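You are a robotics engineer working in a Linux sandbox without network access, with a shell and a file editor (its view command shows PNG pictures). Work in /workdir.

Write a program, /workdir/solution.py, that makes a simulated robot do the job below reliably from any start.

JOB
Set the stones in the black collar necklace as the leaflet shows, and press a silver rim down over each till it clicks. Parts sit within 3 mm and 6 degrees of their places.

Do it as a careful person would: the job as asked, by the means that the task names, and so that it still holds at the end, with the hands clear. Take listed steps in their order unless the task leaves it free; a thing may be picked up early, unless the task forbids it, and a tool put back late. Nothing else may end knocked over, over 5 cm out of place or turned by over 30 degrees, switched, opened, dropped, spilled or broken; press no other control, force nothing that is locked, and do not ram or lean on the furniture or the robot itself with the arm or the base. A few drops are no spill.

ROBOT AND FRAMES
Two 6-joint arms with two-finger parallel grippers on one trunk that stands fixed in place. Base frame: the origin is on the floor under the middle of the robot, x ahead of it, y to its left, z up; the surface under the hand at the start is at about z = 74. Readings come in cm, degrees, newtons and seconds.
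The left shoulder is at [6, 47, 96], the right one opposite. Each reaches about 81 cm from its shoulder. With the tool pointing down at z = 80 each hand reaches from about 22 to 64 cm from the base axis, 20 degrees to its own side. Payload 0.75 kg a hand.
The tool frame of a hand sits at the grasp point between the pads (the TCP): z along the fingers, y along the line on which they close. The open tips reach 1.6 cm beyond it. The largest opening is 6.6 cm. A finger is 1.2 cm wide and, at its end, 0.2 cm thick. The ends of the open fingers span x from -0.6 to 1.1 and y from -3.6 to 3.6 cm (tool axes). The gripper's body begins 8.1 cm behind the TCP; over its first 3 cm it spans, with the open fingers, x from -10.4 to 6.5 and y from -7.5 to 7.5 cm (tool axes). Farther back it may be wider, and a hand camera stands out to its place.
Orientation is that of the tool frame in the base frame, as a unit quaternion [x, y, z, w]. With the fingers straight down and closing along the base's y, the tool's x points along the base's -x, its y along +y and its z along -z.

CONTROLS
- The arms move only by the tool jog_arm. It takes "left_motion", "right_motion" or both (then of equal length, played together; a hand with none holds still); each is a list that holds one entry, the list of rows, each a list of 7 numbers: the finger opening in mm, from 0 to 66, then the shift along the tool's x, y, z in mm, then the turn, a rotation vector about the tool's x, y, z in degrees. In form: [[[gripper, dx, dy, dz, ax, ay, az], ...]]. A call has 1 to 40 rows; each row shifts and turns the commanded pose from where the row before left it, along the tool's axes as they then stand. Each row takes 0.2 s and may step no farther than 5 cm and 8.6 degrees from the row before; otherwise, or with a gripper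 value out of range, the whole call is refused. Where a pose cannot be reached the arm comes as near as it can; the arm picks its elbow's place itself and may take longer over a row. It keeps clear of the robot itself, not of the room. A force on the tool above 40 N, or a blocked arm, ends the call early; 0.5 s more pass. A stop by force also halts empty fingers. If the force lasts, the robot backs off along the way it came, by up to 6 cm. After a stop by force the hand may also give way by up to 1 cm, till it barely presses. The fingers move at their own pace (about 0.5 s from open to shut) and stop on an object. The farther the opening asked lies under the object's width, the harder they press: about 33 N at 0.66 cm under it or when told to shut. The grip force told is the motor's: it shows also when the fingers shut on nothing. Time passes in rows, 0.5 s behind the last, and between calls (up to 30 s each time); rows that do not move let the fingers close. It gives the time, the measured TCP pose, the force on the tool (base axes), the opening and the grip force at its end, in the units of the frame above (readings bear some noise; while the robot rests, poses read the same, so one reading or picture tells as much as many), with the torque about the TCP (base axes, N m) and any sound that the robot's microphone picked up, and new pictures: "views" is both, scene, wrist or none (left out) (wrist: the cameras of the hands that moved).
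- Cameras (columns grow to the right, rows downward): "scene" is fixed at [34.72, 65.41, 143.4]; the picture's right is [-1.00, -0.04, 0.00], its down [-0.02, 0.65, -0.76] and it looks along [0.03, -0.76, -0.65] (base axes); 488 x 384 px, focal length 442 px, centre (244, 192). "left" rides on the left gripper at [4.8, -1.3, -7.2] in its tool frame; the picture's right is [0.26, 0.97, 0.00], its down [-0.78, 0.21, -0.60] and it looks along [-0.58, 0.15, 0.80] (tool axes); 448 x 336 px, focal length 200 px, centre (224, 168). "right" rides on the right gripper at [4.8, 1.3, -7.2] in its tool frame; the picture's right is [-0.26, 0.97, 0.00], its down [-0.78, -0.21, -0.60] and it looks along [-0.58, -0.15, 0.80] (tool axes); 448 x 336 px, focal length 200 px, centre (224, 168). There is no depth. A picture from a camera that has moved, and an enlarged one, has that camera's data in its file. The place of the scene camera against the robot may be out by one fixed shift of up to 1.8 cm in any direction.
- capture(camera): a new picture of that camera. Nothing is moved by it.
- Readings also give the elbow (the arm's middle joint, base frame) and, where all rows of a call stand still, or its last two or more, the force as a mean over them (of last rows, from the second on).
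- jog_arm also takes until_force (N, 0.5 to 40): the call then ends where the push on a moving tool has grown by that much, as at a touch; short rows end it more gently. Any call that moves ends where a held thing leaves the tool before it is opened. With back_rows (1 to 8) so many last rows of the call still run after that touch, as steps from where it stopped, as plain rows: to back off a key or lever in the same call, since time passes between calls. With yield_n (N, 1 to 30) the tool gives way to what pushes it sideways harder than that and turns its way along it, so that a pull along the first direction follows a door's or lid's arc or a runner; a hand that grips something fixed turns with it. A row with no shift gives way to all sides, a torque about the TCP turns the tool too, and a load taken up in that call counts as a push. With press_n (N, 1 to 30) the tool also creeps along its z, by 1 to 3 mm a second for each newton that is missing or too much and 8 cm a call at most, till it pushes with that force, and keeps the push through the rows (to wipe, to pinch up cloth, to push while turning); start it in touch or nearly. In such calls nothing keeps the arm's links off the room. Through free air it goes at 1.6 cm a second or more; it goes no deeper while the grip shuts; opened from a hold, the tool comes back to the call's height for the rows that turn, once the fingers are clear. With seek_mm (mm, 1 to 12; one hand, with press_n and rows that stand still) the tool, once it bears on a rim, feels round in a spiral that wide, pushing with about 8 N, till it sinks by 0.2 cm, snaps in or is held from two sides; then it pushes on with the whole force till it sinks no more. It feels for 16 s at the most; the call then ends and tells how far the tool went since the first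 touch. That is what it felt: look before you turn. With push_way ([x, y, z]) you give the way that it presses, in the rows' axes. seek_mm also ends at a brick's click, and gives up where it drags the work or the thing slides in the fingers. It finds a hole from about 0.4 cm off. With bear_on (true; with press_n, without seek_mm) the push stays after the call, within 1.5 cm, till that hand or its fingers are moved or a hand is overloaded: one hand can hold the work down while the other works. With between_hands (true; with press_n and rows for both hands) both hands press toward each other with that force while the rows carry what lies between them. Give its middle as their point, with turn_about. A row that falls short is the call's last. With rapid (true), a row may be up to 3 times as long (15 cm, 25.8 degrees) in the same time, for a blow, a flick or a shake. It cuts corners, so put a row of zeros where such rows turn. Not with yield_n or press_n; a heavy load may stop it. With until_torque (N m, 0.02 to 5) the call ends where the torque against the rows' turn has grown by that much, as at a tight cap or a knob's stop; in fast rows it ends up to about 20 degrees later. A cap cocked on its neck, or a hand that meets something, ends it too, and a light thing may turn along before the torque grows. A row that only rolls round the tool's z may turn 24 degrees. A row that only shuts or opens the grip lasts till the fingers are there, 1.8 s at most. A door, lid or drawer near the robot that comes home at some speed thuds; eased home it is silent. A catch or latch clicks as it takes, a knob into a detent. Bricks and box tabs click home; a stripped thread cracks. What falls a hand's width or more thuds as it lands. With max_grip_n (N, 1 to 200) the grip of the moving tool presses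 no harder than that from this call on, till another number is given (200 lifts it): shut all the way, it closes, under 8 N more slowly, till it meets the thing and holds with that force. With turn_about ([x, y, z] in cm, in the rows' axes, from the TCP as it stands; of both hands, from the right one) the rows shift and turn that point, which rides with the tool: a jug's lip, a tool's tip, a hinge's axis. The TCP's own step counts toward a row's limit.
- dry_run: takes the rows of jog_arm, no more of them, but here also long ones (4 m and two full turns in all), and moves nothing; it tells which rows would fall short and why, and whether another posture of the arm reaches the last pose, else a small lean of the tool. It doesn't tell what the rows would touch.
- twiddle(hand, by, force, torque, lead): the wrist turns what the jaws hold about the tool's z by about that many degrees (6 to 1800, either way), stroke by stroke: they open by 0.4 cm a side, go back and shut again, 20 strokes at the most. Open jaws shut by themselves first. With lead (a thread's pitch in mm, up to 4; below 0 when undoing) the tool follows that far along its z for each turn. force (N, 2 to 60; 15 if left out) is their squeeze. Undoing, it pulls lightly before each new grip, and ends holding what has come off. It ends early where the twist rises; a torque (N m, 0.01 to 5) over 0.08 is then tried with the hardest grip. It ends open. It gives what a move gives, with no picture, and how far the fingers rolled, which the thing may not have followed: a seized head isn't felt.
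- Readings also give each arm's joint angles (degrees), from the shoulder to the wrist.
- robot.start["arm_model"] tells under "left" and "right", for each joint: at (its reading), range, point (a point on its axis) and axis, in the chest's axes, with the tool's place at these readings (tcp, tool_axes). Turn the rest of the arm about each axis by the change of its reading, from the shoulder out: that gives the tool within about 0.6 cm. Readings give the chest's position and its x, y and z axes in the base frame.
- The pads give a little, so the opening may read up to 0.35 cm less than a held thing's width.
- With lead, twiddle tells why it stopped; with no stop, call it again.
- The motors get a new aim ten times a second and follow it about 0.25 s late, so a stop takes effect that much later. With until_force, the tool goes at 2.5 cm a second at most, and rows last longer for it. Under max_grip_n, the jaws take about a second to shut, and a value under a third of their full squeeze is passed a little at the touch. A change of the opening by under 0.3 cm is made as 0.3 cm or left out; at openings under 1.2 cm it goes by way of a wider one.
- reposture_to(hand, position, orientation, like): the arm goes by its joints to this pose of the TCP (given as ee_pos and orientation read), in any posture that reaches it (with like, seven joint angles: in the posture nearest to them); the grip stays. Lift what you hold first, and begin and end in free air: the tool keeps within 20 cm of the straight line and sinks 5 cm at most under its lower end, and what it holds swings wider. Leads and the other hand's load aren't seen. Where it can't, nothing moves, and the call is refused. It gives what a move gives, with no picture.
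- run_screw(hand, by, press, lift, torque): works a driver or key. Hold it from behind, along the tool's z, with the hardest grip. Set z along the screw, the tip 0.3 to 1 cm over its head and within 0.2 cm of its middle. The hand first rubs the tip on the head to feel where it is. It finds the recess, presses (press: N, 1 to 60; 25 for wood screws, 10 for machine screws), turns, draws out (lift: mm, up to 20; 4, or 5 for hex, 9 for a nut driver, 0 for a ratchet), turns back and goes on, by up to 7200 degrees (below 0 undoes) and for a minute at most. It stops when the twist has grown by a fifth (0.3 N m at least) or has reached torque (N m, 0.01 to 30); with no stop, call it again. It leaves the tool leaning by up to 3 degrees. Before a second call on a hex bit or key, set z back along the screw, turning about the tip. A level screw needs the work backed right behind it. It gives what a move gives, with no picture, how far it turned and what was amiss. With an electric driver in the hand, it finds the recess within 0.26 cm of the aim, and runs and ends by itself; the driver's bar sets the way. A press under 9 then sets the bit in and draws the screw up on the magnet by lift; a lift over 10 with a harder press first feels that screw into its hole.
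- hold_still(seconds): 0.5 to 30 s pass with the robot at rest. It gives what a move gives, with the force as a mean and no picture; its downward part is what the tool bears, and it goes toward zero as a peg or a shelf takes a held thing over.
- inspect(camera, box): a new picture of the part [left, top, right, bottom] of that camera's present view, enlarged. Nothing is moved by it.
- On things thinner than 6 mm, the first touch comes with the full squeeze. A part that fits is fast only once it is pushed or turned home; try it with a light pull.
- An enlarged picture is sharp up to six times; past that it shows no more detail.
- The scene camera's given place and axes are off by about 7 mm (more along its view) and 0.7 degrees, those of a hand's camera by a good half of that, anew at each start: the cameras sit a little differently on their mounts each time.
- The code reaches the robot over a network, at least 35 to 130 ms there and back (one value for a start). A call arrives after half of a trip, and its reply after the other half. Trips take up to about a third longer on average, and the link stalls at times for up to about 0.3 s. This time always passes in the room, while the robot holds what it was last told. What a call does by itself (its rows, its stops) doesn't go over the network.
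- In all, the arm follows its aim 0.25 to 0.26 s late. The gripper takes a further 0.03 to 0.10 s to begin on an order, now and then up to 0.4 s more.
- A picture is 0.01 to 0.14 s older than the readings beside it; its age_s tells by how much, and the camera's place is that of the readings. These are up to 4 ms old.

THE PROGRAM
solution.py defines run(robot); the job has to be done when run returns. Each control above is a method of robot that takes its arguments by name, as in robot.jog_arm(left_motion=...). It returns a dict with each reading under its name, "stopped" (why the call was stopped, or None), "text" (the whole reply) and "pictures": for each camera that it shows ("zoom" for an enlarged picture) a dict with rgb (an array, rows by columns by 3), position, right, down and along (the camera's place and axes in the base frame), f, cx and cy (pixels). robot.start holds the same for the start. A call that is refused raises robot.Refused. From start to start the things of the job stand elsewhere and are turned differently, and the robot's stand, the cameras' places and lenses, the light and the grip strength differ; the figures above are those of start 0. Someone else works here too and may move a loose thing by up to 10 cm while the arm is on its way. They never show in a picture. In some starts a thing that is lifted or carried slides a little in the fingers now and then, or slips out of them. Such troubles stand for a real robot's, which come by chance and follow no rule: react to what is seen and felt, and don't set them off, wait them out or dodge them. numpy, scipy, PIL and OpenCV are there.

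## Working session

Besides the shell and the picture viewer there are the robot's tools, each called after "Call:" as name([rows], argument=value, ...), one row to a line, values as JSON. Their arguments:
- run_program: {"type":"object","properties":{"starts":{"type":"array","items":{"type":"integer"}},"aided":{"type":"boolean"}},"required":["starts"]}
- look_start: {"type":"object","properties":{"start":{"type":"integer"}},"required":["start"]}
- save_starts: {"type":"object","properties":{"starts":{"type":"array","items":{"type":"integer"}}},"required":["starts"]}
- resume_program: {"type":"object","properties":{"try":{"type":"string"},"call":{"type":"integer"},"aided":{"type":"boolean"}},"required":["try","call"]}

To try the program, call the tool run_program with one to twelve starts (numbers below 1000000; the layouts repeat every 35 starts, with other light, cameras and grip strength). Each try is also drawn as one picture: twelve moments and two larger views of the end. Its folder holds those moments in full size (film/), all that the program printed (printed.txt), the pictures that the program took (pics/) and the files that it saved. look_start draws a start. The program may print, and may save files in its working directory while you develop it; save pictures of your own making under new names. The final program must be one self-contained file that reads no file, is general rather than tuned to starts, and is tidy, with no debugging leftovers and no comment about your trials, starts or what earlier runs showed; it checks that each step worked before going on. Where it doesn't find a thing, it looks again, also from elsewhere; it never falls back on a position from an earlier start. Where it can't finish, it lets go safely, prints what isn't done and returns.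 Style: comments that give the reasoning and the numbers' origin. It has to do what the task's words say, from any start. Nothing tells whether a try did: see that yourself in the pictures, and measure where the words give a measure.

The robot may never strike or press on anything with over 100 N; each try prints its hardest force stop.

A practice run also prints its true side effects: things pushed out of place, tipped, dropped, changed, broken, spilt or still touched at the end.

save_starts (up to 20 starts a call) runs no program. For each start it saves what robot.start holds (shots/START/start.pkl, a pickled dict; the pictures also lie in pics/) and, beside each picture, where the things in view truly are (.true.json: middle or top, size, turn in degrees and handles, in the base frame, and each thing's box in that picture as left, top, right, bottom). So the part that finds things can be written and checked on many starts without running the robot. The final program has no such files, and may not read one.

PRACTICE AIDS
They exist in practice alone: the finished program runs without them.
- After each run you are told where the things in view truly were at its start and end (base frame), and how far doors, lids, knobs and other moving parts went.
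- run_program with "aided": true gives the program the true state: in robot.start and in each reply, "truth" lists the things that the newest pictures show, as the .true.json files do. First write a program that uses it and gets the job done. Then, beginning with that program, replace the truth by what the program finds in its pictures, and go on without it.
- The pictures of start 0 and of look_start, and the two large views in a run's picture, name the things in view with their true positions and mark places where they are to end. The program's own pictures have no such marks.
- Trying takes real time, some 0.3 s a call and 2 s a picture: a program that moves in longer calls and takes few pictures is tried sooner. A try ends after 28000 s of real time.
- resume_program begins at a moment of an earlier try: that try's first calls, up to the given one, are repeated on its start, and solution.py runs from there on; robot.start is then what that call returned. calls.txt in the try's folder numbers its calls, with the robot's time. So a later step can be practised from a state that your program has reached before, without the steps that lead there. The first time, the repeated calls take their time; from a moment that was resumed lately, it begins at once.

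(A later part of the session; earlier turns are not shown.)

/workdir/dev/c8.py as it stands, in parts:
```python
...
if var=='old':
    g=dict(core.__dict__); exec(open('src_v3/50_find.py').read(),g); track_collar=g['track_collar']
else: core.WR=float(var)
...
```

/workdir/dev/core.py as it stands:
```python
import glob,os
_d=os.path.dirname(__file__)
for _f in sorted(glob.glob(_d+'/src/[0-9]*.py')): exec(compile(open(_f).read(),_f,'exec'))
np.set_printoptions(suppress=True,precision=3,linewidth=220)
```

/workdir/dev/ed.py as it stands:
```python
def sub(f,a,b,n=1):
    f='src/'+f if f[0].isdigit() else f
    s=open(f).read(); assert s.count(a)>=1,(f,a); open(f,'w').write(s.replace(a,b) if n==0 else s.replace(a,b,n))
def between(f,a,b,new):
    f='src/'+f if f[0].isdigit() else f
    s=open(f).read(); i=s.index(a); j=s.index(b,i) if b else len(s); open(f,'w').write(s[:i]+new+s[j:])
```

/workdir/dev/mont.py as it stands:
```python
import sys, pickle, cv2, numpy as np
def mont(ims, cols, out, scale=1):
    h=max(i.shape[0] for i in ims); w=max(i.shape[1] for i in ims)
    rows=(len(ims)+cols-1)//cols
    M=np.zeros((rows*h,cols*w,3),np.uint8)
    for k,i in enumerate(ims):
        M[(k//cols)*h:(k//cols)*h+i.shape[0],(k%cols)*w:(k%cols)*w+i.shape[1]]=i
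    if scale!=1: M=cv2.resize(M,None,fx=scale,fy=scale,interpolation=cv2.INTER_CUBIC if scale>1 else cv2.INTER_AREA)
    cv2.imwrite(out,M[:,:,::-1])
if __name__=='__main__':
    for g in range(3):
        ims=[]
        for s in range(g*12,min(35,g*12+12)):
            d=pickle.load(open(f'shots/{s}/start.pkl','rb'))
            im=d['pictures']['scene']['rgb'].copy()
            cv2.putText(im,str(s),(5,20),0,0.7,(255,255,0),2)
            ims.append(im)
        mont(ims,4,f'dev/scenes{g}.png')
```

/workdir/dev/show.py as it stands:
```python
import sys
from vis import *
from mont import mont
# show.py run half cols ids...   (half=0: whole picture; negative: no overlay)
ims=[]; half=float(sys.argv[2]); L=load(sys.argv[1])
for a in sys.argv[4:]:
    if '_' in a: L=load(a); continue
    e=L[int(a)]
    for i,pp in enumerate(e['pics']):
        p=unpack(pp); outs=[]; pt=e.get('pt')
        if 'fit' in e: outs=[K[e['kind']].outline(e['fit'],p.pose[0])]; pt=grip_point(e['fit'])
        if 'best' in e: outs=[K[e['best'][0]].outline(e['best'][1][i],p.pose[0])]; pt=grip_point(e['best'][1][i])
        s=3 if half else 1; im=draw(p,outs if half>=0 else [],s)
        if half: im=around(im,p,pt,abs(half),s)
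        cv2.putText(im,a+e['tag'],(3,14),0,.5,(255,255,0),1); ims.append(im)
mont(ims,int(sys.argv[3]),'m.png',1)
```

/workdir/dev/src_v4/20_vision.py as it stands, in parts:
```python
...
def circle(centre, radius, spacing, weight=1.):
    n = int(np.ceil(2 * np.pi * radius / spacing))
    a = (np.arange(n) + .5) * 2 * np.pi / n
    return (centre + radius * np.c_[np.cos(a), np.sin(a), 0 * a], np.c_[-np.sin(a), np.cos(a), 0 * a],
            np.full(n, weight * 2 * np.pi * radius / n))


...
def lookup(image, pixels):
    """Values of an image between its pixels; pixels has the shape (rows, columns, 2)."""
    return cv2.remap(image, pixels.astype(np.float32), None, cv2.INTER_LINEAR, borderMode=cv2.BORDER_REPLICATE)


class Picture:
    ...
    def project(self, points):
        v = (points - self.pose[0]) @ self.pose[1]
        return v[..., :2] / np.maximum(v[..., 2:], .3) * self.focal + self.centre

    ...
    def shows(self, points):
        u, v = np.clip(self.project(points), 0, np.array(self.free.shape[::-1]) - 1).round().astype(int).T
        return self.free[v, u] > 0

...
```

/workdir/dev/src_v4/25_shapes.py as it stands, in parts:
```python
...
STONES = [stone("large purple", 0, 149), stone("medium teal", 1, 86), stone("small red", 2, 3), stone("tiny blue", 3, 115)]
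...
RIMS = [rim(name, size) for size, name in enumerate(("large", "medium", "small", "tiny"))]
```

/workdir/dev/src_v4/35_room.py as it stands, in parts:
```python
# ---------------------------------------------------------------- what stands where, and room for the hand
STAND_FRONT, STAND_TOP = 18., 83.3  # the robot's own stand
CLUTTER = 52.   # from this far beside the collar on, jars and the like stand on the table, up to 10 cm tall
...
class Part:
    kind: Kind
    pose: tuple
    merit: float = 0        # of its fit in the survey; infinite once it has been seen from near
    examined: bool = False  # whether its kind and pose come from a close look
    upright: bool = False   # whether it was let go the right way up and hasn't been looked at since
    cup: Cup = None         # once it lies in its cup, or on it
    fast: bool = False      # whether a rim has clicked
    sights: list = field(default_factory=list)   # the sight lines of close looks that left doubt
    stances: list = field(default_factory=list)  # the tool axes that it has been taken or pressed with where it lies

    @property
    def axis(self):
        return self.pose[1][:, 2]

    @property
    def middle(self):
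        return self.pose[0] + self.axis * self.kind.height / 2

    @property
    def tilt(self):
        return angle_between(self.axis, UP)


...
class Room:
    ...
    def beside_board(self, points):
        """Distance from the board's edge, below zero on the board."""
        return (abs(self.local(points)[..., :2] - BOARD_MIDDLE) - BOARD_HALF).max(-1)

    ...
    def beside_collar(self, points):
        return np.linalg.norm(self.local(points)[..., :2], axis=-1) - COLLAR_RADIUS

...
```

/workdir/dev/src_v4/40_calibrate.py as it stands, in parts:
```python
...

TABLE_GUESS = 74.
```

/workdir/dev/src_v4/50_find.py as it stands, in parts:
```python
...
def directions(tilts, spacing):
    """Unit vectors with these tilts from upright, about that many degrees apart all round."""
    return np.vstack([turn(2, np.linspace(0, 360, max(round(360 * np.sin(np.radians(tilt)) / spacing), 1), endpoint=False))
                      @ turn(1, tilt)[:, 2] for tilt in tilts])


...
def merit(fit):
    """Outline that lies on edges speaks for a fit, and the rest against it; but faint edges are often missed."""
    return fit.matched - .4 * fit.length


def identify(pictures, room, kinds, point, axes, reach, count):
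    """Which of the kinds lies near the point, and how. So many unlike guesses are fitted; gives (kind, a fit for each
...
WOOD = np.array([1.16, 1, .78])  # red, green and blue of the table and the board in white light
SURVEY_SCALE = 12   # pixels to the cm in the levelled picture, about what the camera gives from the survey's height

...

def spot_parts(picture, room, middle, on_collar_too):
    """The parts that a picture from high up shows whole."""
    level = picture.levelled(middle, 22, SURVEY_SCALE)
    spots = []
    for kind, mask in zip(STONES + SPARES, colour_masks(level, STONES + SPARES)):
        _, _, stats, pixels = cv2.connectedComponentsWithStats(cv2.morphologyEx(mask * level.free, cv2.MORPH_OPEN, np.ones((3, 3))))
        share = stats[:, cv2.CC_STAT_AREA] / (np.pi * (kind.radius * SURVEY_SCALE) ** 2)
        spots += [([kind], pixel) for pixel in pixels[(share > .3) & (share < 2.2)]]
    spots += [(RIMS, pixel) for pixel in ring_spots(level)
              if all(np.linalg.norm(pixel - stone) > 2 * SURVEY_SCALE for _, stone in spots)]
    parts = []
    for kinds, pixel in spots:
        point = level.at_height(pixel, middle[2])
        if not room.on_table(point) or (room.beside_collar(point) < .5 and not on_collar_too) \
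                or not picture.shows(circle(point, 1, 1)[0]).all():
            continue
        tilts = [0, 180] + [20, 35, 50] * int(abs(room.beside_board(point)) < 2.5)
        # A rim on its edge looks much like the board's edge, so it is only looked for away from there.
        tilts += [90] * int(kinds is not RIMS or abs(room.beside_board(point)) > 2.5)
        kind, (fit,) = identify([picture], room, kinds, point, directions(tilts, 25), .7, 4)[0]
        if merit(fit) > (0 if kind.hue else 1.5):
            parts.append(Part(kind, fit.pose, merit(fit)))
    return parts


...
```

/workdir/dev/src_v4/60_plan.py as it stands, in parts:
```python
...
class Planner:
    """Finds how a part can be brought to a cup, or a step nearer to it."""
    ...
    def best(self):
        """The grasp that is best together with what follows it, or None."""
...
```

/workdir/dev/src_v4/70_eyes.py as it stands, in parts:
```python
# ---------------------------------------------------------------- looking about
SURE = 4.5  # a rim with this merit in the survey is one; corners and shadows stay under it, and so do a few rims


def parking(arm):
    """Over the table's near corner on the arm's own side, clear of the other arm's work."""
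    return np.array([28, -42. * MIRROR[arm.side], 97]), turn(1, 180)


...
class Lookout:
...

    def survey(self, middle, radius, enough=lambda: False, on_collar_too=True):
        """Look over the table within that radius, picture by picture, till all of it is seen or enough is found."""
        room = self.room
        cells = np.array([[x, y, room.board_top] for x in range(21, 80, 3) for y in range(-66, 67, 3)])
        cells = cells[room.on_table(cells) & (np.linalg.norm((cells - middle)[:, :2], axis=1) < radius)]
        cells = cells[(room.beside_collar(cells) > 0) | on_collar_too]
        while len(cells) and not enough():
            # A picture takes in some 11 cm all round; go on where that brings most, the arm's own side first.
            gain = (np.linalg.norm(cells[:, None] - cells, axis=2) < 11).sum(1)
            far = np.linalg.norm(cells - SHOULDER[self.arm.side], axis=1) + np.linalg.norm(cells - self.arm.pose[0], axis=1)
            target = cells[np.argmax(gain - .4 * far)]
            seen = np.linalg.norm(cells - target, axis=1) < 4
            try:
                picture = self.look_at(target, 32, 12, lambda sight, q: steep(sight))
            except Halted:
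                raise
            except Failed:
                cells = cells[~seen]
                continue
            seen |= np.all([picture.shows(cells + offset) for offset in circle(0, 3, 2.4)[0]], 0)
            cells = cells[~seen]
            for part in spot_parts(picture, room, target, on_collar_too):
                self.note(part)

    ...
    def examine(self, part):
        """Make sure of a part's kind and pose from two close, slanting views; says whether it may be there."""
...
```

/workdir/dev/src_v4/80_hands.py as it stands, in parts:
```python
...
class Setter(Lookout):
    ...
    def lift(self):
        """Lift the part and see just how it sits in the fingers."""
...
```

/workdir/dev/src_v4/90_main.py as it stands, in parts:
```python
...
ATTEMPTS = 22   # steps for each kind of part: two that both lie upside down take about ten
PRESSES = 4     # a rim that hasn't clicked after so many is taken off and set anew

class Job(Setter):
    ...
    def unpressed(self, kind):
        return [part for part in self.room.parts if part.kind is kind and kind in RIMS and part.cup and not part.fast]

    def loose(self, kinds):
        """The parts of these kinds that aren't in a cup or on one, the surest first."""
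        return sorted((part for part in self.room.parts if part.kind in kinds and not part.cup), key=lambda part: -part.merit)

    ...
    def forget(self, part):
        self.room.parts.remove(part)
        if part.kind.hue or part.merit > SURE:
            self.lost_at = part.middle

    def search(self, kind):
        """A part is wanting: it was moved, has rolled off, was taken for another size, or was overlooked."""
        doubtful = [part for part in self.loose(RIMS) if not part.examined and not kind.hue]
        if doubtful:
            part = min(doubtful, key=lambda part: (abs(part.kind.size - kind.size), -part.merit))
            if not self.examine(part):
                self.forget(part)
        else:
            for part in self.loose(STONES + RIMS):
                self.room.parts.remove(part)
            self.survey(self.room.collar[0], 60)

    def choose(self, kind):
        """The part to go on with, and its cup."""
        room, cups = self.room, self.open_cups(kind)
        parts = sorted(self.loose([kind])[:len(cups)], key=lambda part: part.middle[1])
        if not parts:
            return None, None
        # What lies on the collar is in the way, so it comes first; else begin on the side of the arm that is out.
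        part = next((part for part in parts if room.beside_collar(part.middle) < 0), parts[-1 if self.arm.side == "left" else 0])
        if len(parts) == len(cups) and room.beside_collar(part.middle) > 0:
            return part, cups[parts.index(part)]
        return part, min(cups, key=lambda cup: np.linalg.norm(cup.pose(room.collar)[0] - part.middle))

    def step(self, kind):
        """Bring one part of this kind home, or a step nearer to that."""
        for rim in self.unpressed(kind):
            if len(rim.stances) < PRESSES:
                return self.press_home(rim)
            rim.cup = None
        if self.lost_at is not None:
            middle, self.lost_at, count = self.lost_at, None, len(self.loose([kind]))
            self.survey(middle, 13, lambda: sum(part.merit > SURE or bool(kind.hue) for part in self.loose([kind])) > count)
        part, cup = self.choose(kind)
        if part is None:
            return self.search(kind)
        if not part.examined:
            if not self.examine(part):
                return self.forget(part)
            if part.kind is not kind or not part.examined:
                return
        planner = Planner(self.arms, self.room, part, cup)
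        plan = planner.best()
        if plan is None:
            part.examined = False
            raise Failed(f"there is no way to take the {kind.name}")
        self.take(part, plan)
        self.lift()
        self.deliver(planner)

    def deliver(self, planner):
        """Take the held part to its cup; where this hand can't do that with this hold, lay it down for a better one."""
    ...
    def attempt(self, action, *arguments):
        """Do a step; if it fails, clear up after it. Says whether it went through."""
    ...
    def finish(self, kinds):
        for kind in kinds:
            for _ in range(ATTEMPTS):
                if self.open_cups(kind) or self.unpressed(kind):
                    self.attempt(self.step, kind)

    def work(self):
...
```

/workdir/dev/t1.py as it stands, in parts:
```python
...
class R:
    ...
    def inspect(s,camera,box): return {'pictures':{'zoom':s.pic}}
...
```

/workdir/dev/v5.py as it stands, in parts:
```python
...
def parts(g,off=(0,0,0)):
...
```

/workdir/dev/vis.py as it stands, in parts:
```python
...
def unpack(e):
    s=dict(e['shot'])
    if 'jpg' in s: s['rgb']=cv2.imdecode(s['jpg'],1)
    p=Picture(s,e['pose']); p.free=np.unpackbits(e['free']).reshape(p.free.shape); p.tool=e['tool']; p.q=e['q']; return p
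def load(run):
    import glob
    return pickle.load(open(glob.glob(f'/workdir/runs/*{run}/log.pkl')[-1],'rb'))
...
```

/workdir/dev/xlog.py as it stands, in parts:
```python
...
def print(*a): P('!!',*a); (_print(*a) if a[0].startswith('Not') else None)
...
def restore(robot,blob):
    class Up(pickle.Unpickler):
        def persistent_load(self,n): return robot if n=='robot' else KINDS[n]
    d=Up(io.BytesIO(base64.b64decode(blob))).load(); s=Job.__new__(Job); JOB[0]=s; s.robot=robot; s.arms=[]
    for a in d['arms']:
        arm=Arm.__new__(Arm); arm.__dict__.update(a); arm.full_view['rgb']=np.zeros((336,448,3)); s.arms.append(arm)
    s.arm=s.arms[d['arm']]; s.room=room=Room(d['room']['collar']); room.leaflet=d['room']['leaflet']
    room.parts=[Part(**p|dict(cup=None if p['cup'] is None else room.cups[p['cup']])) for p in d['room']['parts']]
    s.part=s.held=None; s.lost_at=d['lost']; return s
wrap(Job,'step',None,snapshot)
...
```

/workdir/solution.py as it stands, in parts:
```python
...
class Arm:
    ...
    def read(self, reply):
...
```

View /workdir/dev/m.png

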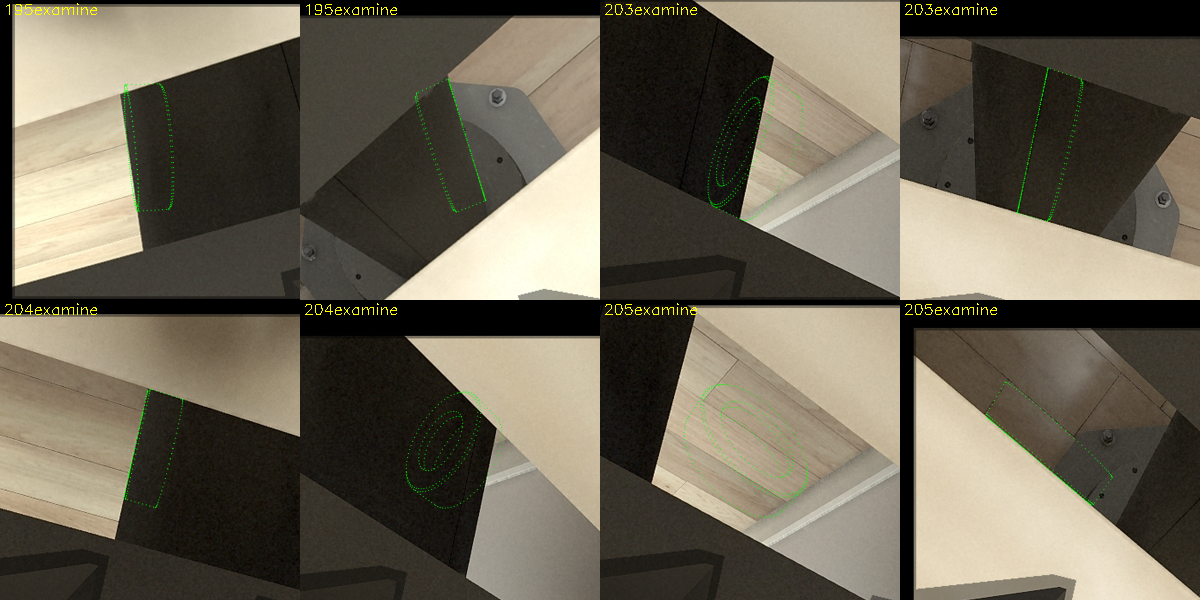

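```bash
cd /workdir/dev; cat > d1.py <<'E'
from vis import *
import glob,sys
rows=[]
for d in sorted(glob.glob('/workdir/runs/02[78]_start*')):
    L=pickle.load(open(d+'/log.pkl','rb'))
    for i,e in enumerate(L):
        if e['tag']!='tile': continue
        if i>25 and 'start18' not in d: continue
        p=unpack(e['pics'][0]); room=Room(e['collar'])
        for part in spot_parts(p,room,e['pt'],False):
            if part.kind.hue: continue
            ring=circle(part.middle,2.8,.4)[0]; ring=ring[p.shows(ring)&(room.beside_collar(ring)>.5)]
            t=lookup(p.smooth,p.project(ring)[None])[0].mean(1)
            rows.append((np.percentile(t,25)/np.percentile(t,85),np.percentile(t,15)/np.percentile(t,85),d[-11:],i,part.kind.name,part.middle.round(0),round(part.tilt),round(part.merit,1),len(ring)))
rows.sort(key=lambda r:r[0])
for r in rows[:45]: print('%.2f %.2f'%r[:2],*r[2:])
print(len(rows)); print([ (round(r[0],2),r[5]) for r in rows if r[5][0]<24])
E
time python3 d1.py
```

```text
0.11 0.09 028_start18 2 medium rim [19.  2. 76.] 89 3.1 34
0.16 0.10 028_start18 2 large rim [19. -4. 76.] 90 4.5 44
0.18 0.09 028_start18 2 large rim [20. -7. 76.] 93 2.2 44
0.19 0.18 028_start23 1 large rim [19.  5. 76.] 90 2.3 37
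0.21 0.18 028_start18 249 medium rim [ 20. -11.  75.] 95 2.1 44
0.22 0.19 028_start18 248 large rim [20. -8. 76.] 90 3.9 44
0.30 0.17 028_start18 244 small rim [20. 17. 75.] 86 3.8 44
0.30 0.25 028_start18 245 tiny rim [19. 14. 75.] 88 1.9 44
0.30 0.16 028_start18 246 small rim [20.  8. 75.] 86 3.9 44
0.34 0.25 028_start18 199 medium rim [20. -1. 76.] 86 3.5 44
0.35 0.34 028_start18 199 medium rim [20.  2. 76.] 87 2.3 44
0.37 0.33 028_start18 222 medium rim [20.  6. 76.] 90 1.6 38
0.38 0.35 028_start18 225 small rim [ 20. -43.  75.] 86 2.6 44
0.39 0.30 028_start18 249 medium rim [19. -3. 74.] 175 2.3 44
0.41 0.35 028_start18 211 tiny rim [ 19. -11.  75.] 91 3.3 37
0.43 0.36 028_start18 248 small rim [20.  6. 75.] 86 3.1 35
0.45 0.43 028_start18 219 large rim [20. 33. 76.] 90 3.9 44
0.54 0.47 028_start20 2 small rim [63. 12. 75.] 89 3.2 31
0.55 0.43 028_start14 7 medium rim [ 66. -12.  75.] 91 3.1 44
0.56 0.51 /027_start2 13 tiny rim [ 47. -21.  76.] 5 6.6 34
0.56 0.52 028_start18 199 large rim [20.  7. 76.] 86 3.2 40
0.57 0.46 /028_start8 11 medium rim [ 65. -23.  76.] 90 2.9 29
0.57 0.33 028_start18 244 large rim [20. 28. 76.] 89 3.4 44
0.58 0.39 /028_start9 14 small rim [ 73. -12.  75.] 86 2.5 44
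0.58 0.54 028_start14 7 medium rim [ 66. -10.  75.] 89 3.2 39
0.61 0.47 /028_start8 11 medium rim [ 65. -21.  76.] 90 2.5 42
0.62 0.57 028_start11 12 small rim [71. 14. 74.] 1 2.7 31
0.63 0.58 028_start19 10 small rim [38. 32. 76.] 116 3.1 44
0.64 0.57 027_start10 20 tiny rim [37. -5. 75.] 12 7.5 36
0.65 0.50 028_start19 4 medium rim [ 48. -24.  75.] 61 3.5 44
0.65 0.57 028_start11 12 tiny rim [71.  8. 75.] 87 4.4 44
0.67 0.59 028_start18 221 large rim [21. 27. 76.] 90 5.8 44
0.67 0.59 028_start22 3 large rim [ 44. -26.  77.] 122 2.4 37
0.67 0.60 /027_start2 3 small rim [37. 10. 74.] 165 7.8 44
0.69 0.65 028_start19 3 tiny rim [ 36. -11.  75.] 43 7.5 44
0.69 0.66 /027_start2 3 small rim [43.  0. 75.] 17 7.8 44
0.69 0.64 /027_start2 19 large rim [35. -6. 75.] 0 9.5 44
0.69 0.61 /028_start9 7 tiny rim [75. 22. 74.] 5 1.7 30
0.70 0.69 027_start15 1 small rim [36. 13. 74.] 176 5.3 44
0.70 0.65 /028_start5 2 medium rim [36. 15. 74.] 5 9.5 44
0.72 0.69 028_start22 3 medium rim [35. -7. 74.] 6 10.9 44
0.72 0.65 028_start18 8 small rim [47. -5. 75.] 42 6.9 44
0.75 0.73 027_start13 3 small rim [ 44. -19.  75.] 1 5.6 22
0.78 0.70 027_start12 2 tiny rim [39. -4. 75.] 180 8.5 44
0.78 0.74 028_start18 1 large rim [41.  9. 75.] 1 12.0 39
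264
[(np.float32(0.11), array([19.,  2., 76.])), (np.float32(0.16), array([19., -4., 76.])), (np.float32(0.18), array([20., -7., 76.])), (np.float32(0.19), array([19.,  5., 76.])), (np.float32(0.21), array([ 20., -11.,  75.])), (np.float32(0.22), array([20., -8., 76.])), (np.float32(0.3), array([20., 17., 75.])), (np.float32(0.3), array([19., 14., 75.])), (np.float32(0.3), array([20.,  8., 75.])), (np.float32(0.34), array([20., -1., 76.])), (np.float32(0.35), array([20.,  2., 76.])), (np.float32(0.37), array([20.,  6., 76.])), (np.float32(0.38), array([ 20., -43.,  75.])), (np.float32(0.39), array([19., -3., 74.])), (np.float32(0.41), array([ 19., -11.,  75.])), (np.float32(0.43), array([20.,  6., 75.])), (np.float32(0.45), array([20., 33., 76.])), (np.float32(0.56), array([20.,  7., 76.])), (np.float32(0.57), array([20., 28., 76.])), (np.float32(0.67), array([21., 27., 76.]))]
real	3m8.294s
user	3m6.121s
sys	0m2.149s
```

```bash
cd /workdir/runs; awk '$1>=753 && $1<=783' 028_start18/out.txt | cut -c1-200;  awk '$1>=744 && $1<=774' 028_start22/out.txt | cut -c1-200; awk '$1>=1051 && $1<=1082' 028_start22/out.txt | cut -c1-200
```

```text
 753   took w -0.08 off pad [0.06 0.   0.05] tipgap 0.27
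 756   refit lift #163 0.64/18.3 [0.08 0.05 0.1 ] 1.4
 756   lifted #164 0.65/18.2 0.65/18.2 0.10 7 tipgap 0.14
 763    over #165 0.76/18.3 0.76/18.5 0.09 2 collar 0.85/32.8 [ 0.2  -0.07  3.29]
 765    over #166 0.78/18.1 0.78/18.3 0.06 1 collar 0.86/31.7 [-0.03 -0.01  1.94]
 767    over #167 0.78/18.3 0.79/18.2 0.05 1 collar 0.86/31.1 [-0.05  0.01  0.92]
 781   press grip False 3:z-0.03,xy0.01,F13/9 8:z-0.02,xy0.05,F4/12 13:z-0.09,xy0.02,F4/18 <small [57.6, 11.2, 76.2] T9>
 781    collar 0.76/41.9 [-0.15  0.11 -0.15]
 781   refit sits #168 0.69/19.9 [ 0.28 -0.28  0.19] 1.8
 781   SITS False small rim <small [57.6, 11.2, 76.2] T9>
 783    collar 0.73/63.1 [0.04 0.   0.  ]
 783   refit sits #169 0.65/22.8 [ 0.31 -0.3  -0.  ] 1.5
 783   SITS False small rim <small [57.6, 11.2, 76.2] T9>
 783 !! Trying again: the small rim doesn't sit right.
 744   took w -0.06 off pad [0.06 0.   0.13] tipgap 0.31
 747   refit lift #156 0.52/18.9 [-0.01  0.05 -0.03] 3.8
 747   lifted #157 0.51/18.9 0.54/19.1 0.02 2 tipgap 0.28
 749    over #158 0.67/19.0 0.70/19.1 0.02 2 collar 0.80/26.8 [-0.2  -0.05  3.75]
 751    over #159 0.66/18.8 0.65/19.0 0.11 1 collar 0.82/31.2 [-0.1  -0.51  0.85]
 753    over #160 0.67/18.8 0.71/19.1 0.14 1 collar 0.83/28.4 [-0.11  0.01  0.6 ]
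 754    over #161 0.70/18.7 0.70/19.0 0.03 2 collar 0.79/27.5 [-0.06  0.15  0.9 ]
 755    over #162 0.70/18.9 0.72/19.1 0.04 3 collar 0.79/29.0 [-0.1  -0.01  0.71]
 756    over #163 0.70/18.7 0.71/19.1 0.05 3 collar 0.81/29.2 [-0.06  0.03  0.77]
 772   press grip False 3:z-0.18,xy0.04,F22/8 8:z-0.19,xy0.09,F2/12 13:z-0.56,xy0.36,F3/16 <small [52.5, 6.7, 76.3] T17>
 772    collar 0.80/32.4 [ 0.02 -0.17 -0.05]
 772   refit sits #164 0.47/22.0 [0.43 0.71 0.01] 0.7
 772   SITS False small rim <small [52.5, 6.7, 76.3] T17>
 774    collar 0.68/37.5 [ 0.06  0.1  -0.29]
 774   refit sits #165 0.39/23.1 [0.52 0.75 0.04] 0.9
 774   SITS False small rim <small [52.5, 6.7, 76.3] T17>
 774 !! Trying again: the small rim doesn't sit right.
1051   took w -0.05 off pad [0.   0.   0.02] tipgap 0.27
1054   refit lift #214 0.61/15.2 [0.01 0.02 0.08] 0.3
1054   lifted #215 0.61/15.2 0.61/15.2 0.00 0 tipgap 0.18
1062    over #216 0.70/15.0 0.70/15.1 0.22 4 collar 0.82/23.1 [0.36 0.1  4.32]
1063    over #217 0.71/15.1 0.74/15.0 0.12 1 collar 0.78/19.0 [-0.02 -0.19  1.84]
1065    over #218 0.69/15.1 0.75/14.9 0.16 3 collar 0.81/18.6 [0.07 0.07 0.85]
1066    over #219 0.70/15.2 0.73/15.0 0.15 2 collar 0.80/18.9 [0.04 0.04 0.84]
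1080   press grip False 3:z0.00,xy0.01,F6/10 8:z-0.04,xy0.01,F2/13 13:z-0.14,xy0.14,F5/17 <tiny [55.0, -7.4, 76.2] T10>
1080    collar 0.84/27.4 [-0.21 -0.07 -0.09]
1080   refit sits #220 0.69/18.6 [0.31 0.21 0.15] 2.7
1080   SITS False tiny rim <tiny [55.0, -7.4, 76.2] T10>
1082    collar 0.77/46.2 [ 0.04  0.05 -0.05]
1082   refit sits #221 0.69/19.5 [0.28 0.28 0.03] 2.1
1082   SITS False tiny rim <tiny [55.0, -7.4, 76.2] T10>
1082 !! Trying again: the tiny rim doesn't sit right.
```

```bash
cd /workdir/runs; sed -n 318,336p 028_start11/calls.txt | cut -c1-300; cat 028_start11/printed.txt | head; cd ../dev; python3 show.py 028_start11 4 4 107 108 109 110 111 112
```

```text
318 520.5 s jog_arm
319 520.6 s inspect
320 524.0 s jog_arm
321 524.1 s inspect
322 531.9 s jog_arm
323 532.0 s inspect
324 533.6 s jog_arm
325 533.7 s inspect
326 535.2 s jog_arm
327 537.0 s jog_arm
328 538.4 s jog_arm
329 539.6 s jog_arm
330 540.9 s jog_arm
331 542.1 s jog_arm
332 543.9 s jog_arm
333 544.8 s reposture_to
334 546.6 s jog_arm
335 546.7 s inspect
336 551.6 s jog_arm
```

View /workdir/dev/m.png

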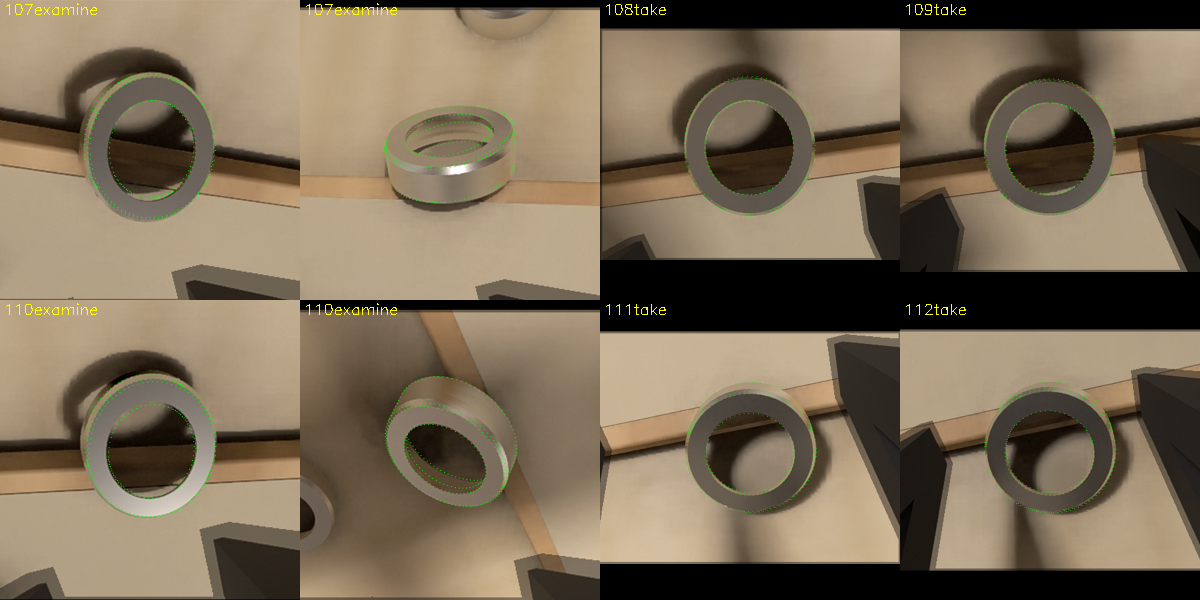

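```bash
cd /workdir/dev; python3 - <<'E'
from ed import *
import inspect
print(inspect.getsource(sub))
E
python3 - <<'E'
import sys; sys.path.insert(0,'/workdir/dev')
import os; os.chdir('/workdir/dev')
from ed import *
sub('50_find.py','''def spot_parts(picture, room, middle, on_collar_too):
    """The parts that a picture from high up shows whole."""''','''def spot_parts(picture, room, middle, handled):
    """The parts that a picture from high up shows whole. Once parts have been handled, one may also lie on the collar
    or stand on its edge."""''')
sub('50_find.py','''(room.beside_collar(point) < .5 and not on_collar_too)''','''(room.beside_collar(point) < .5 and not handled)''')
sub('50_find.py','''        tilts = [0, 180] + [20, 35, 50] * int(abs(room.beside_board(point)) < 2.5)
        # A rim on its edge looks much like the board's edge, so it is only looked for away from there.
        tilts += [90] * int(kinds is not RIMS or abs(room.beside_board(point)) > 2.5)
        kind, (fit,) = identify([picture], room, kinds, point, directions(tilts, 25), .7, 4)[0]
        if merit(fit) > (0 if kind.hue else 1.5):
''','''        # A rim on its edge looks much like the board's edge, or like what shows between the table and the stand.
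        by_board, by_stand = abs(room.beside_board(point)) < 2.5, point[0] < STAND_FRONT + 6
        on_edge = kinds is not RIMS or (handled and not by_board and not by_stand)
        tilts = [0, 180] + [20, 35, 50] * int(by_board) + [90] * int(on_edge)
        kind, (fit,) = identify([picture], room, kinds, point, directions(tilts, 25), .7, 4)[0]
        if merit(fit) > (0 if kind.hue else SURE if by_stand else 1.5):
''')
sub('50_find.py','''SURVEY_SCALE = 12 ''','''SURE = 4.5          # a rim with this merit in the survey is one; corners and shadows stay under it, and so do a few rims
SURVEY_SCALE = 12 ''')
sub('70_eyes.py','''SURE = 4.5  # a rim with this merit in the survey is one; corners and shadows stay under it, and so do a few rims


def parking''','''def parking''')
sub('70_eyes.py','enough=lambda: False, on_collar_too=True)','enough=lambda: False, handled=True)')
sub('70_eyes.py','> 0) | on_collar_too]','> 0) | handled]')
sub('70_eyes.py','room, target, on_collar_too)','room, target, handled)')
sub('40_calibrate.py','''

TABLE_GUESS = 74.
''','''
''')
sub('35_room.py','''STAND_FRONT, STAND_TOP = 18., 83.3  # the robot's own stand''','''TABLE_GUESS = 74.                   # the table's height as the task gives it
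STAND_FRONT, STAND_TOP = 18., 83.3  # the robot's own stand''')
sub('35_room.py','''    fast: bool = False      # whether a rim has clicked
''','''    fast: bool = False      # whether a rim has clicked
    tries: int = 0          # how often it has been gone for since it was last lifted
''')
sub('90_main.py','''PRESSES = 4 ''','''TRIES = 4       # a part that can't be lifted in so many may be a phantom, so everything is looked for anew
PRESSES = 4 ''')
between('90_main.py','    def search(self, kind):','    def choose(self, kind):','''    def search(self, kind):
        """A part is wanting: it was taken for another size, was moved, has rolled off or was overlooked."""
        while kind in RIMS and not self.loose([kind]):
            doubtful = [part for part in self.loose(RIMS) if not part.examined]
            if not doubtful:
                break
            part = min(doubtful, key=lambda part: (abs(part.kind.size - kind.size), -part.merit))
            if not self.examine(part):
                self.forget(part)
        if not self.loose([kind]) and self.lost_at is None:
            self.survey_anew()

    def survey_anew(self):
        for part in self.loose(STONES + RIMS):
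            self.room.parts.remove(part)
        self.survey(self.room.collar[0], 60)

''')
sub('90_main.py','''            return self.search(kind)
        if not part.examined:''','''            return self.search(kind)
        if part.tries == TRIES:
            return self.survey_anew()
        if not part.examined:''')
sub('90_main.py','''        planner = Planner(self.arms, self.room, part, cup)
        plan = planner.best()
''','''        part.tries += 1
        planner = Planner(self.arms, self.room, part, cup)
        plan = planner.best()
''')
sub('90_main.py','''        self.lift()
        self.deliver(planner)''','''        self.lift()
        part.tries = 0
        self.deliver(planner)''')
E
sed -n 1,70p src/90_main.py
```

```text
def sub(f,a,b,n=1):
    f='src/'+f if f[0].isdigit() else f
    s=open(f).read(); assert s.count(a)>=1,(f,a); open(f,'w').write(s.replace(a,b) if n==0 else s.replace(a,b,n))

# ---------------------------------------------------------------- the job
ATTEMPTS = 22   # steps for each kind of part: two that both lie upside down take about ten
TRIES = 4       # a part that can't be lifted in so many may be a phantom, so everything is looked for anew
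PRESSES = 4     # a rim that hasn't clicked after so many is taken off and set anew


class Job(Setter):
    def __init__(self, robot):
        super().__init__(robot)
        self.lost_at = None

    def open_cups(self, kind):
        """The cups that are ready for a part of this kind, from right to left."""
        room = self.room
        cups = [cup for cup in room.cups if cup.size == kind.size
                and sum(part.cup is cup for part in room.parts) == (0 if kind.hue else 1)]
        return sorted(cups, key=lambda cup: cup.pose(room.collar)[0][1])

    def unpressed(self, kind):
        return [part for part in self.room.parts if part.kind is kind and kind in RIMS and part.cup and not part.fast]

    def loose(self, kinds):
        """The parts of these kinds that aren't in a cup or on one, the surest first."""
        return sorted((part for part in self.room.parts if part.kind in kinds and not part.cup), key=lambda part: -part.merit)

    def all_seen(self):
        wanted = len(self.room.cups)
        return len(self.loose(STONES)) >= wanted and sum(part.merit > SURE for part in self.loose(RIMS)) >= wanted \
            and len(self.loose(SPARES)) >= len(SPARES)

    def forget(self, part):
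        self.room.parts.remove(part)
        if part.kind.hue or part.merit > SURE:
            self.lost_at = part.middle

    def search(self, kind):
        """A part is wanting: it was taken for another size, was moved, has rolled off or was overlooked."""
        while kind in RIMS and not self.loose([kind]):
            doubtful = [part for part in self.loose(RIMS) if not part.examined]
            if not doubtful:
                break
            part = min(doubtful, key=lambda part: (abs(part.kind.size - kind.size), -part.merit))
            if not self.examine(part):
                self.forget(part)
        if not self.loose([kind]) and self.lost_at is None:
            self.survey_anew()

    def survey_anew(self):
        for part in self.loose(STONES + RIMS):
            self.room.parts.remove(part)
        self.survey(self.room.collar[0], 60)

    def choose(self, kind):
        """The part to go on with, and its cup."""
        room, cups = self.room, self.open_cups(kind)
        parts = sorted(self.loose([kind])[:len(cups)], key=lambda part: part.middle[1])
        if not parts:
            return None, None
        # What lies on the collar is in the way, so it comes first; else begin on the side of the arm that is out.
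        part = next((part for part in parts if room.beside_collar(part.middle) < 0), parts[-1 if self.arm.side == "left" else 0])
        if len(parts) == len(cups) and room.beside_collar(part.middle) > 0:
            return part, cups[parts.index(part)]
        return part, min(cups, key=lambda cup: np.linalg.norm(cup.pose(room.collar)[0] - part.middle))

    def step(self, kind):
        """Bring one part of this kind home, or a step nearer to that."""
        for rim in self.unpressed(kind):
            if len(rim.stances) < PRESSES:
                return self.press_home(rim)
            rim.cup = None
```

```bash
cd /workdir; ls shots/18 shots/18/pics 2>/dev/null; python3 - <<'E'
import json,glob
f=glob.glob('/workdir/shots/18/**/*scene*.true.json',recursive=True)[0]
T=json.load(open(f))
if isinstance(T,dict): print(T.keys()); T=T.get('things',T)
for t in T:
    if not t['name'].endswith(('stone','rim')): print(t)
print(T[-1])
E
```

```text
shots/18:
pics
start.pkl

shots/18/pics:
000_left.json
000_left.png
000_left.true.json
000_right.json
000_right.png
000_right.true.json
000_scene.json
000_scene.png
000_scene.true.json
dict_keys(['time_s', 'things'])
{'name': 'black collar necklace', 'centre': [60.2, 5.0, 75.5], 'size': [17.8, 16.2, 0.9], 'yaw': -90.0, 'tilt': 0, 'foot_top_z': [75.0, 75.9], 'box': [149, 193, 226, 247]}
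{'name': 'black collar necklace', 'centre': [60.2, 5.0, 75.5], 'size': [17.8, 16.2, 0.9], 'yaw': -90.0, 'tilt': 0, 'foot_top_z': [75.0, 75.9], 'box': [149, 193, 226, 247]}
```

```bash
cd /workdir/dev; python3 - <<'E'
from ed import *
sub('90_main.py','''ATTEMPTS = 22   # steps for each kind of part: two that both lie upside down take about ten
''','''STEPS = 40      # for each kind of part: two that both lie upside down take about ten
SURVEY = 9      # steps that a new survey of the whole table counts for
''')
sub('90_main.py','''        self.lost_at = None

    def open_cups''','''        self.lost_at = None
        self.steps_left = dict.fromkeys(STONES + RIMS, STEPS)

    def open_cups''')
sub('90_main.py','''            self.survey_anew()

    def survey_anew(self):
''','''            self.survey_anew(kind)

    def survey_anew(self, kind):
        self.steps_left[kind] -= SURVEY
''')
sub('90_main.py','return self.survey_anew()','return self.survey_anew(kind)')
sub('90_main.py','''            for _ in range(ATTEMPTS):
                if self.open_cups(kind) or self.unpressed(kind):
                    self.attempt(self.step, kind)
''','''            while (self.open_cups(kind) or self.unpressed(kind)) and self.steps_left[kind] > 0:
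                self.steps_left[kind] -= 1
                self.attempt(self.step, kind)
''')
sub('xlog.py',"s.part=s.held=None;","s.part=s.held=None; s.steps_left=dict.fromkeys(STONES+RIMS,STEPS);")
E
cat > lf.py <<'E'
import cv2,numpy as np
ims=[]
for s in range(35):
    im=cv2.imread(f'/workdir/shots/{s}/pics/000_scene.png'); 
    hsv=cv2.cvtColor(im,cv2.COLOR_BGR2HSV); g=im.min(2).astype(np.float32)
    # leaflet: region with high local contrast on the left half
    e=cv2.blur((cv2.morphologyEx(g,cv2.MORPH_BLACKHAT,np.ones((5,5)))>45).astype(np.float32),(61,61)); e[:,300:]=0
    y,x=np.unravel_index(e.argmax(),e.shape)
    p=cv2.copyMakeBorder(im,200,200,200,200,cv2.BORDER_CONSTANT)[y+200-115:y+200+115,x+200-115:x+200+115]
    p=p.copy(); cv2.putText(p,str(s),(3,14),0,.5,(0,255,255),1); ims.append(p)
cv2.imwrite('m.png',np.vstack([np.hstack(ims[i*7:i*7+7]) for i in range(5)]))
E
python3 lf.py
```

```text
(no output)
```

View /workdir/dev/m.png

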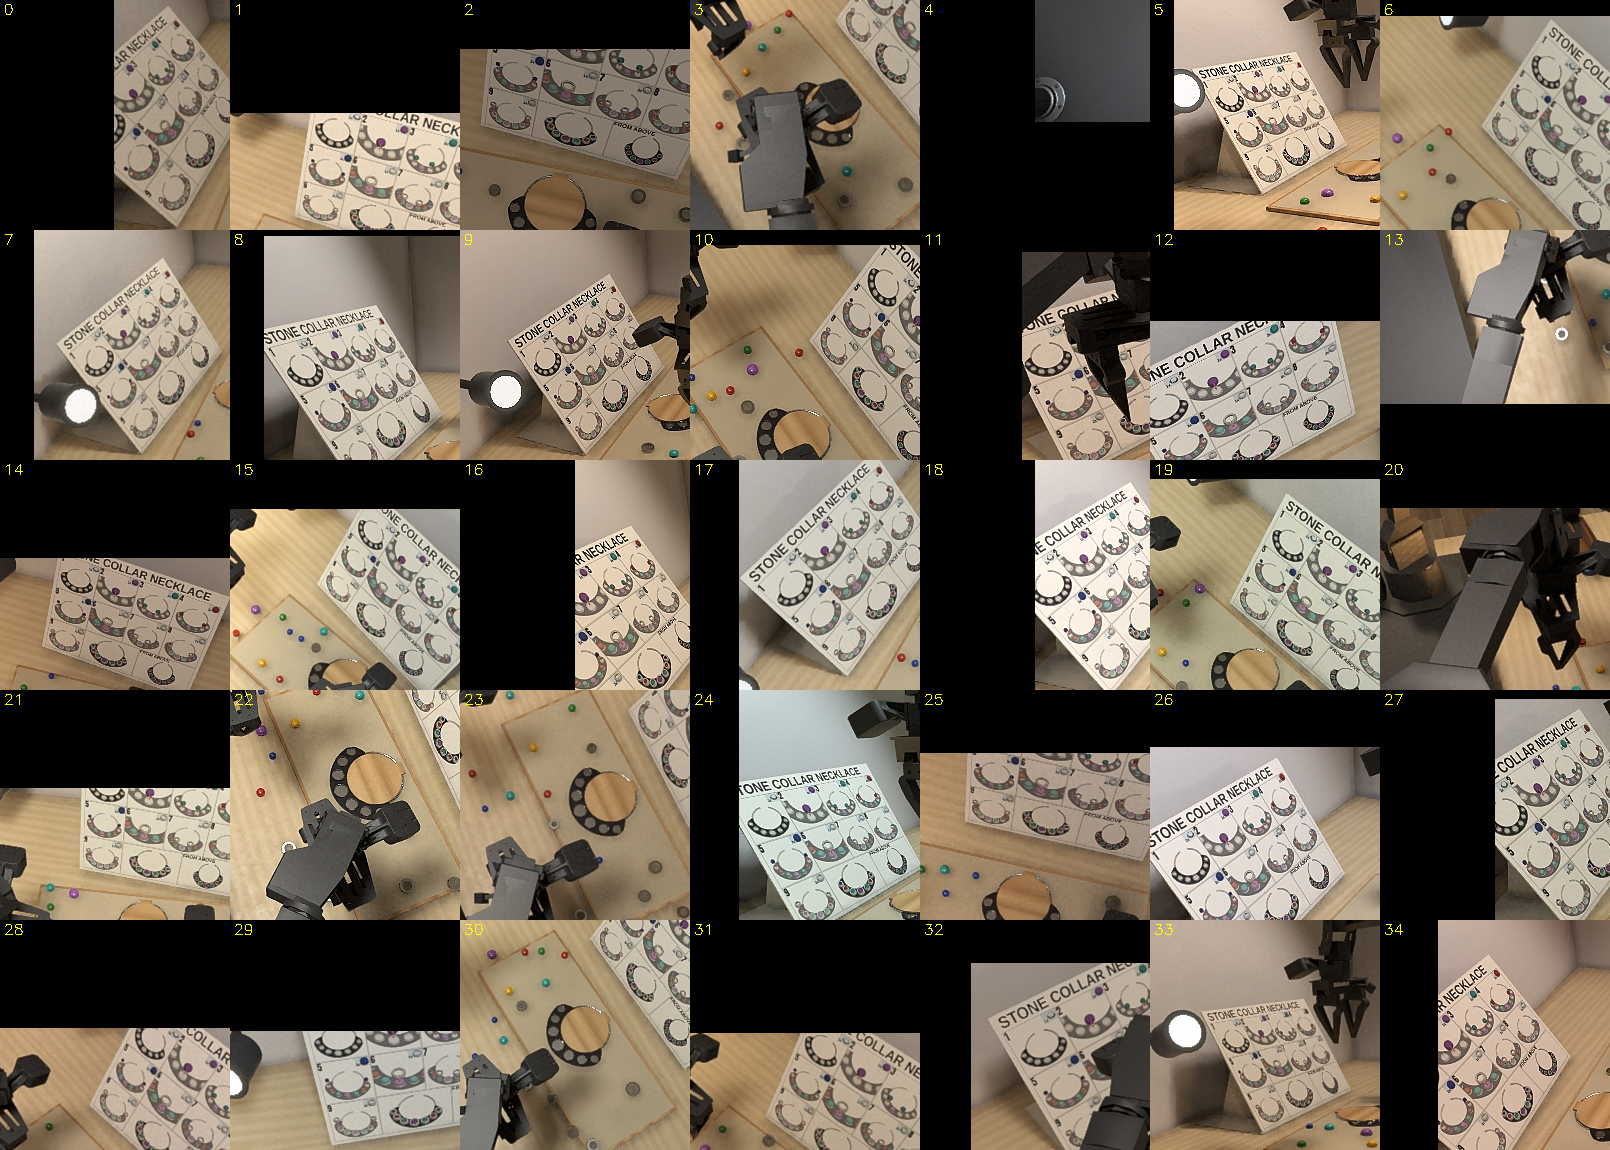

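```bash
cd /workdir/dev; ./build.sh xlog.py; python3 -c "import ast;ast.parse(open('/workdir/solution.py').read())"; cat build.sh
```

```text
#!/bin/bash
# usage: build.sh [extra.py ...]  -> /workdir/solution.py  (no extras = final program; xlog.py = logging)
cd /workdir/dev; python3 - "$@" <<'PY'
import glob,sys
fs=sorted(glob.glob('src/[0-9]*.py'))+sys.argv[1:]
open('../solution.py','w').write('\n\n\n'.join(open(f).read().strip('\n') for f in fs)+'\n')
PY
python3 -m py_compile ../solution.py && rm -rf ../__pycache__
```

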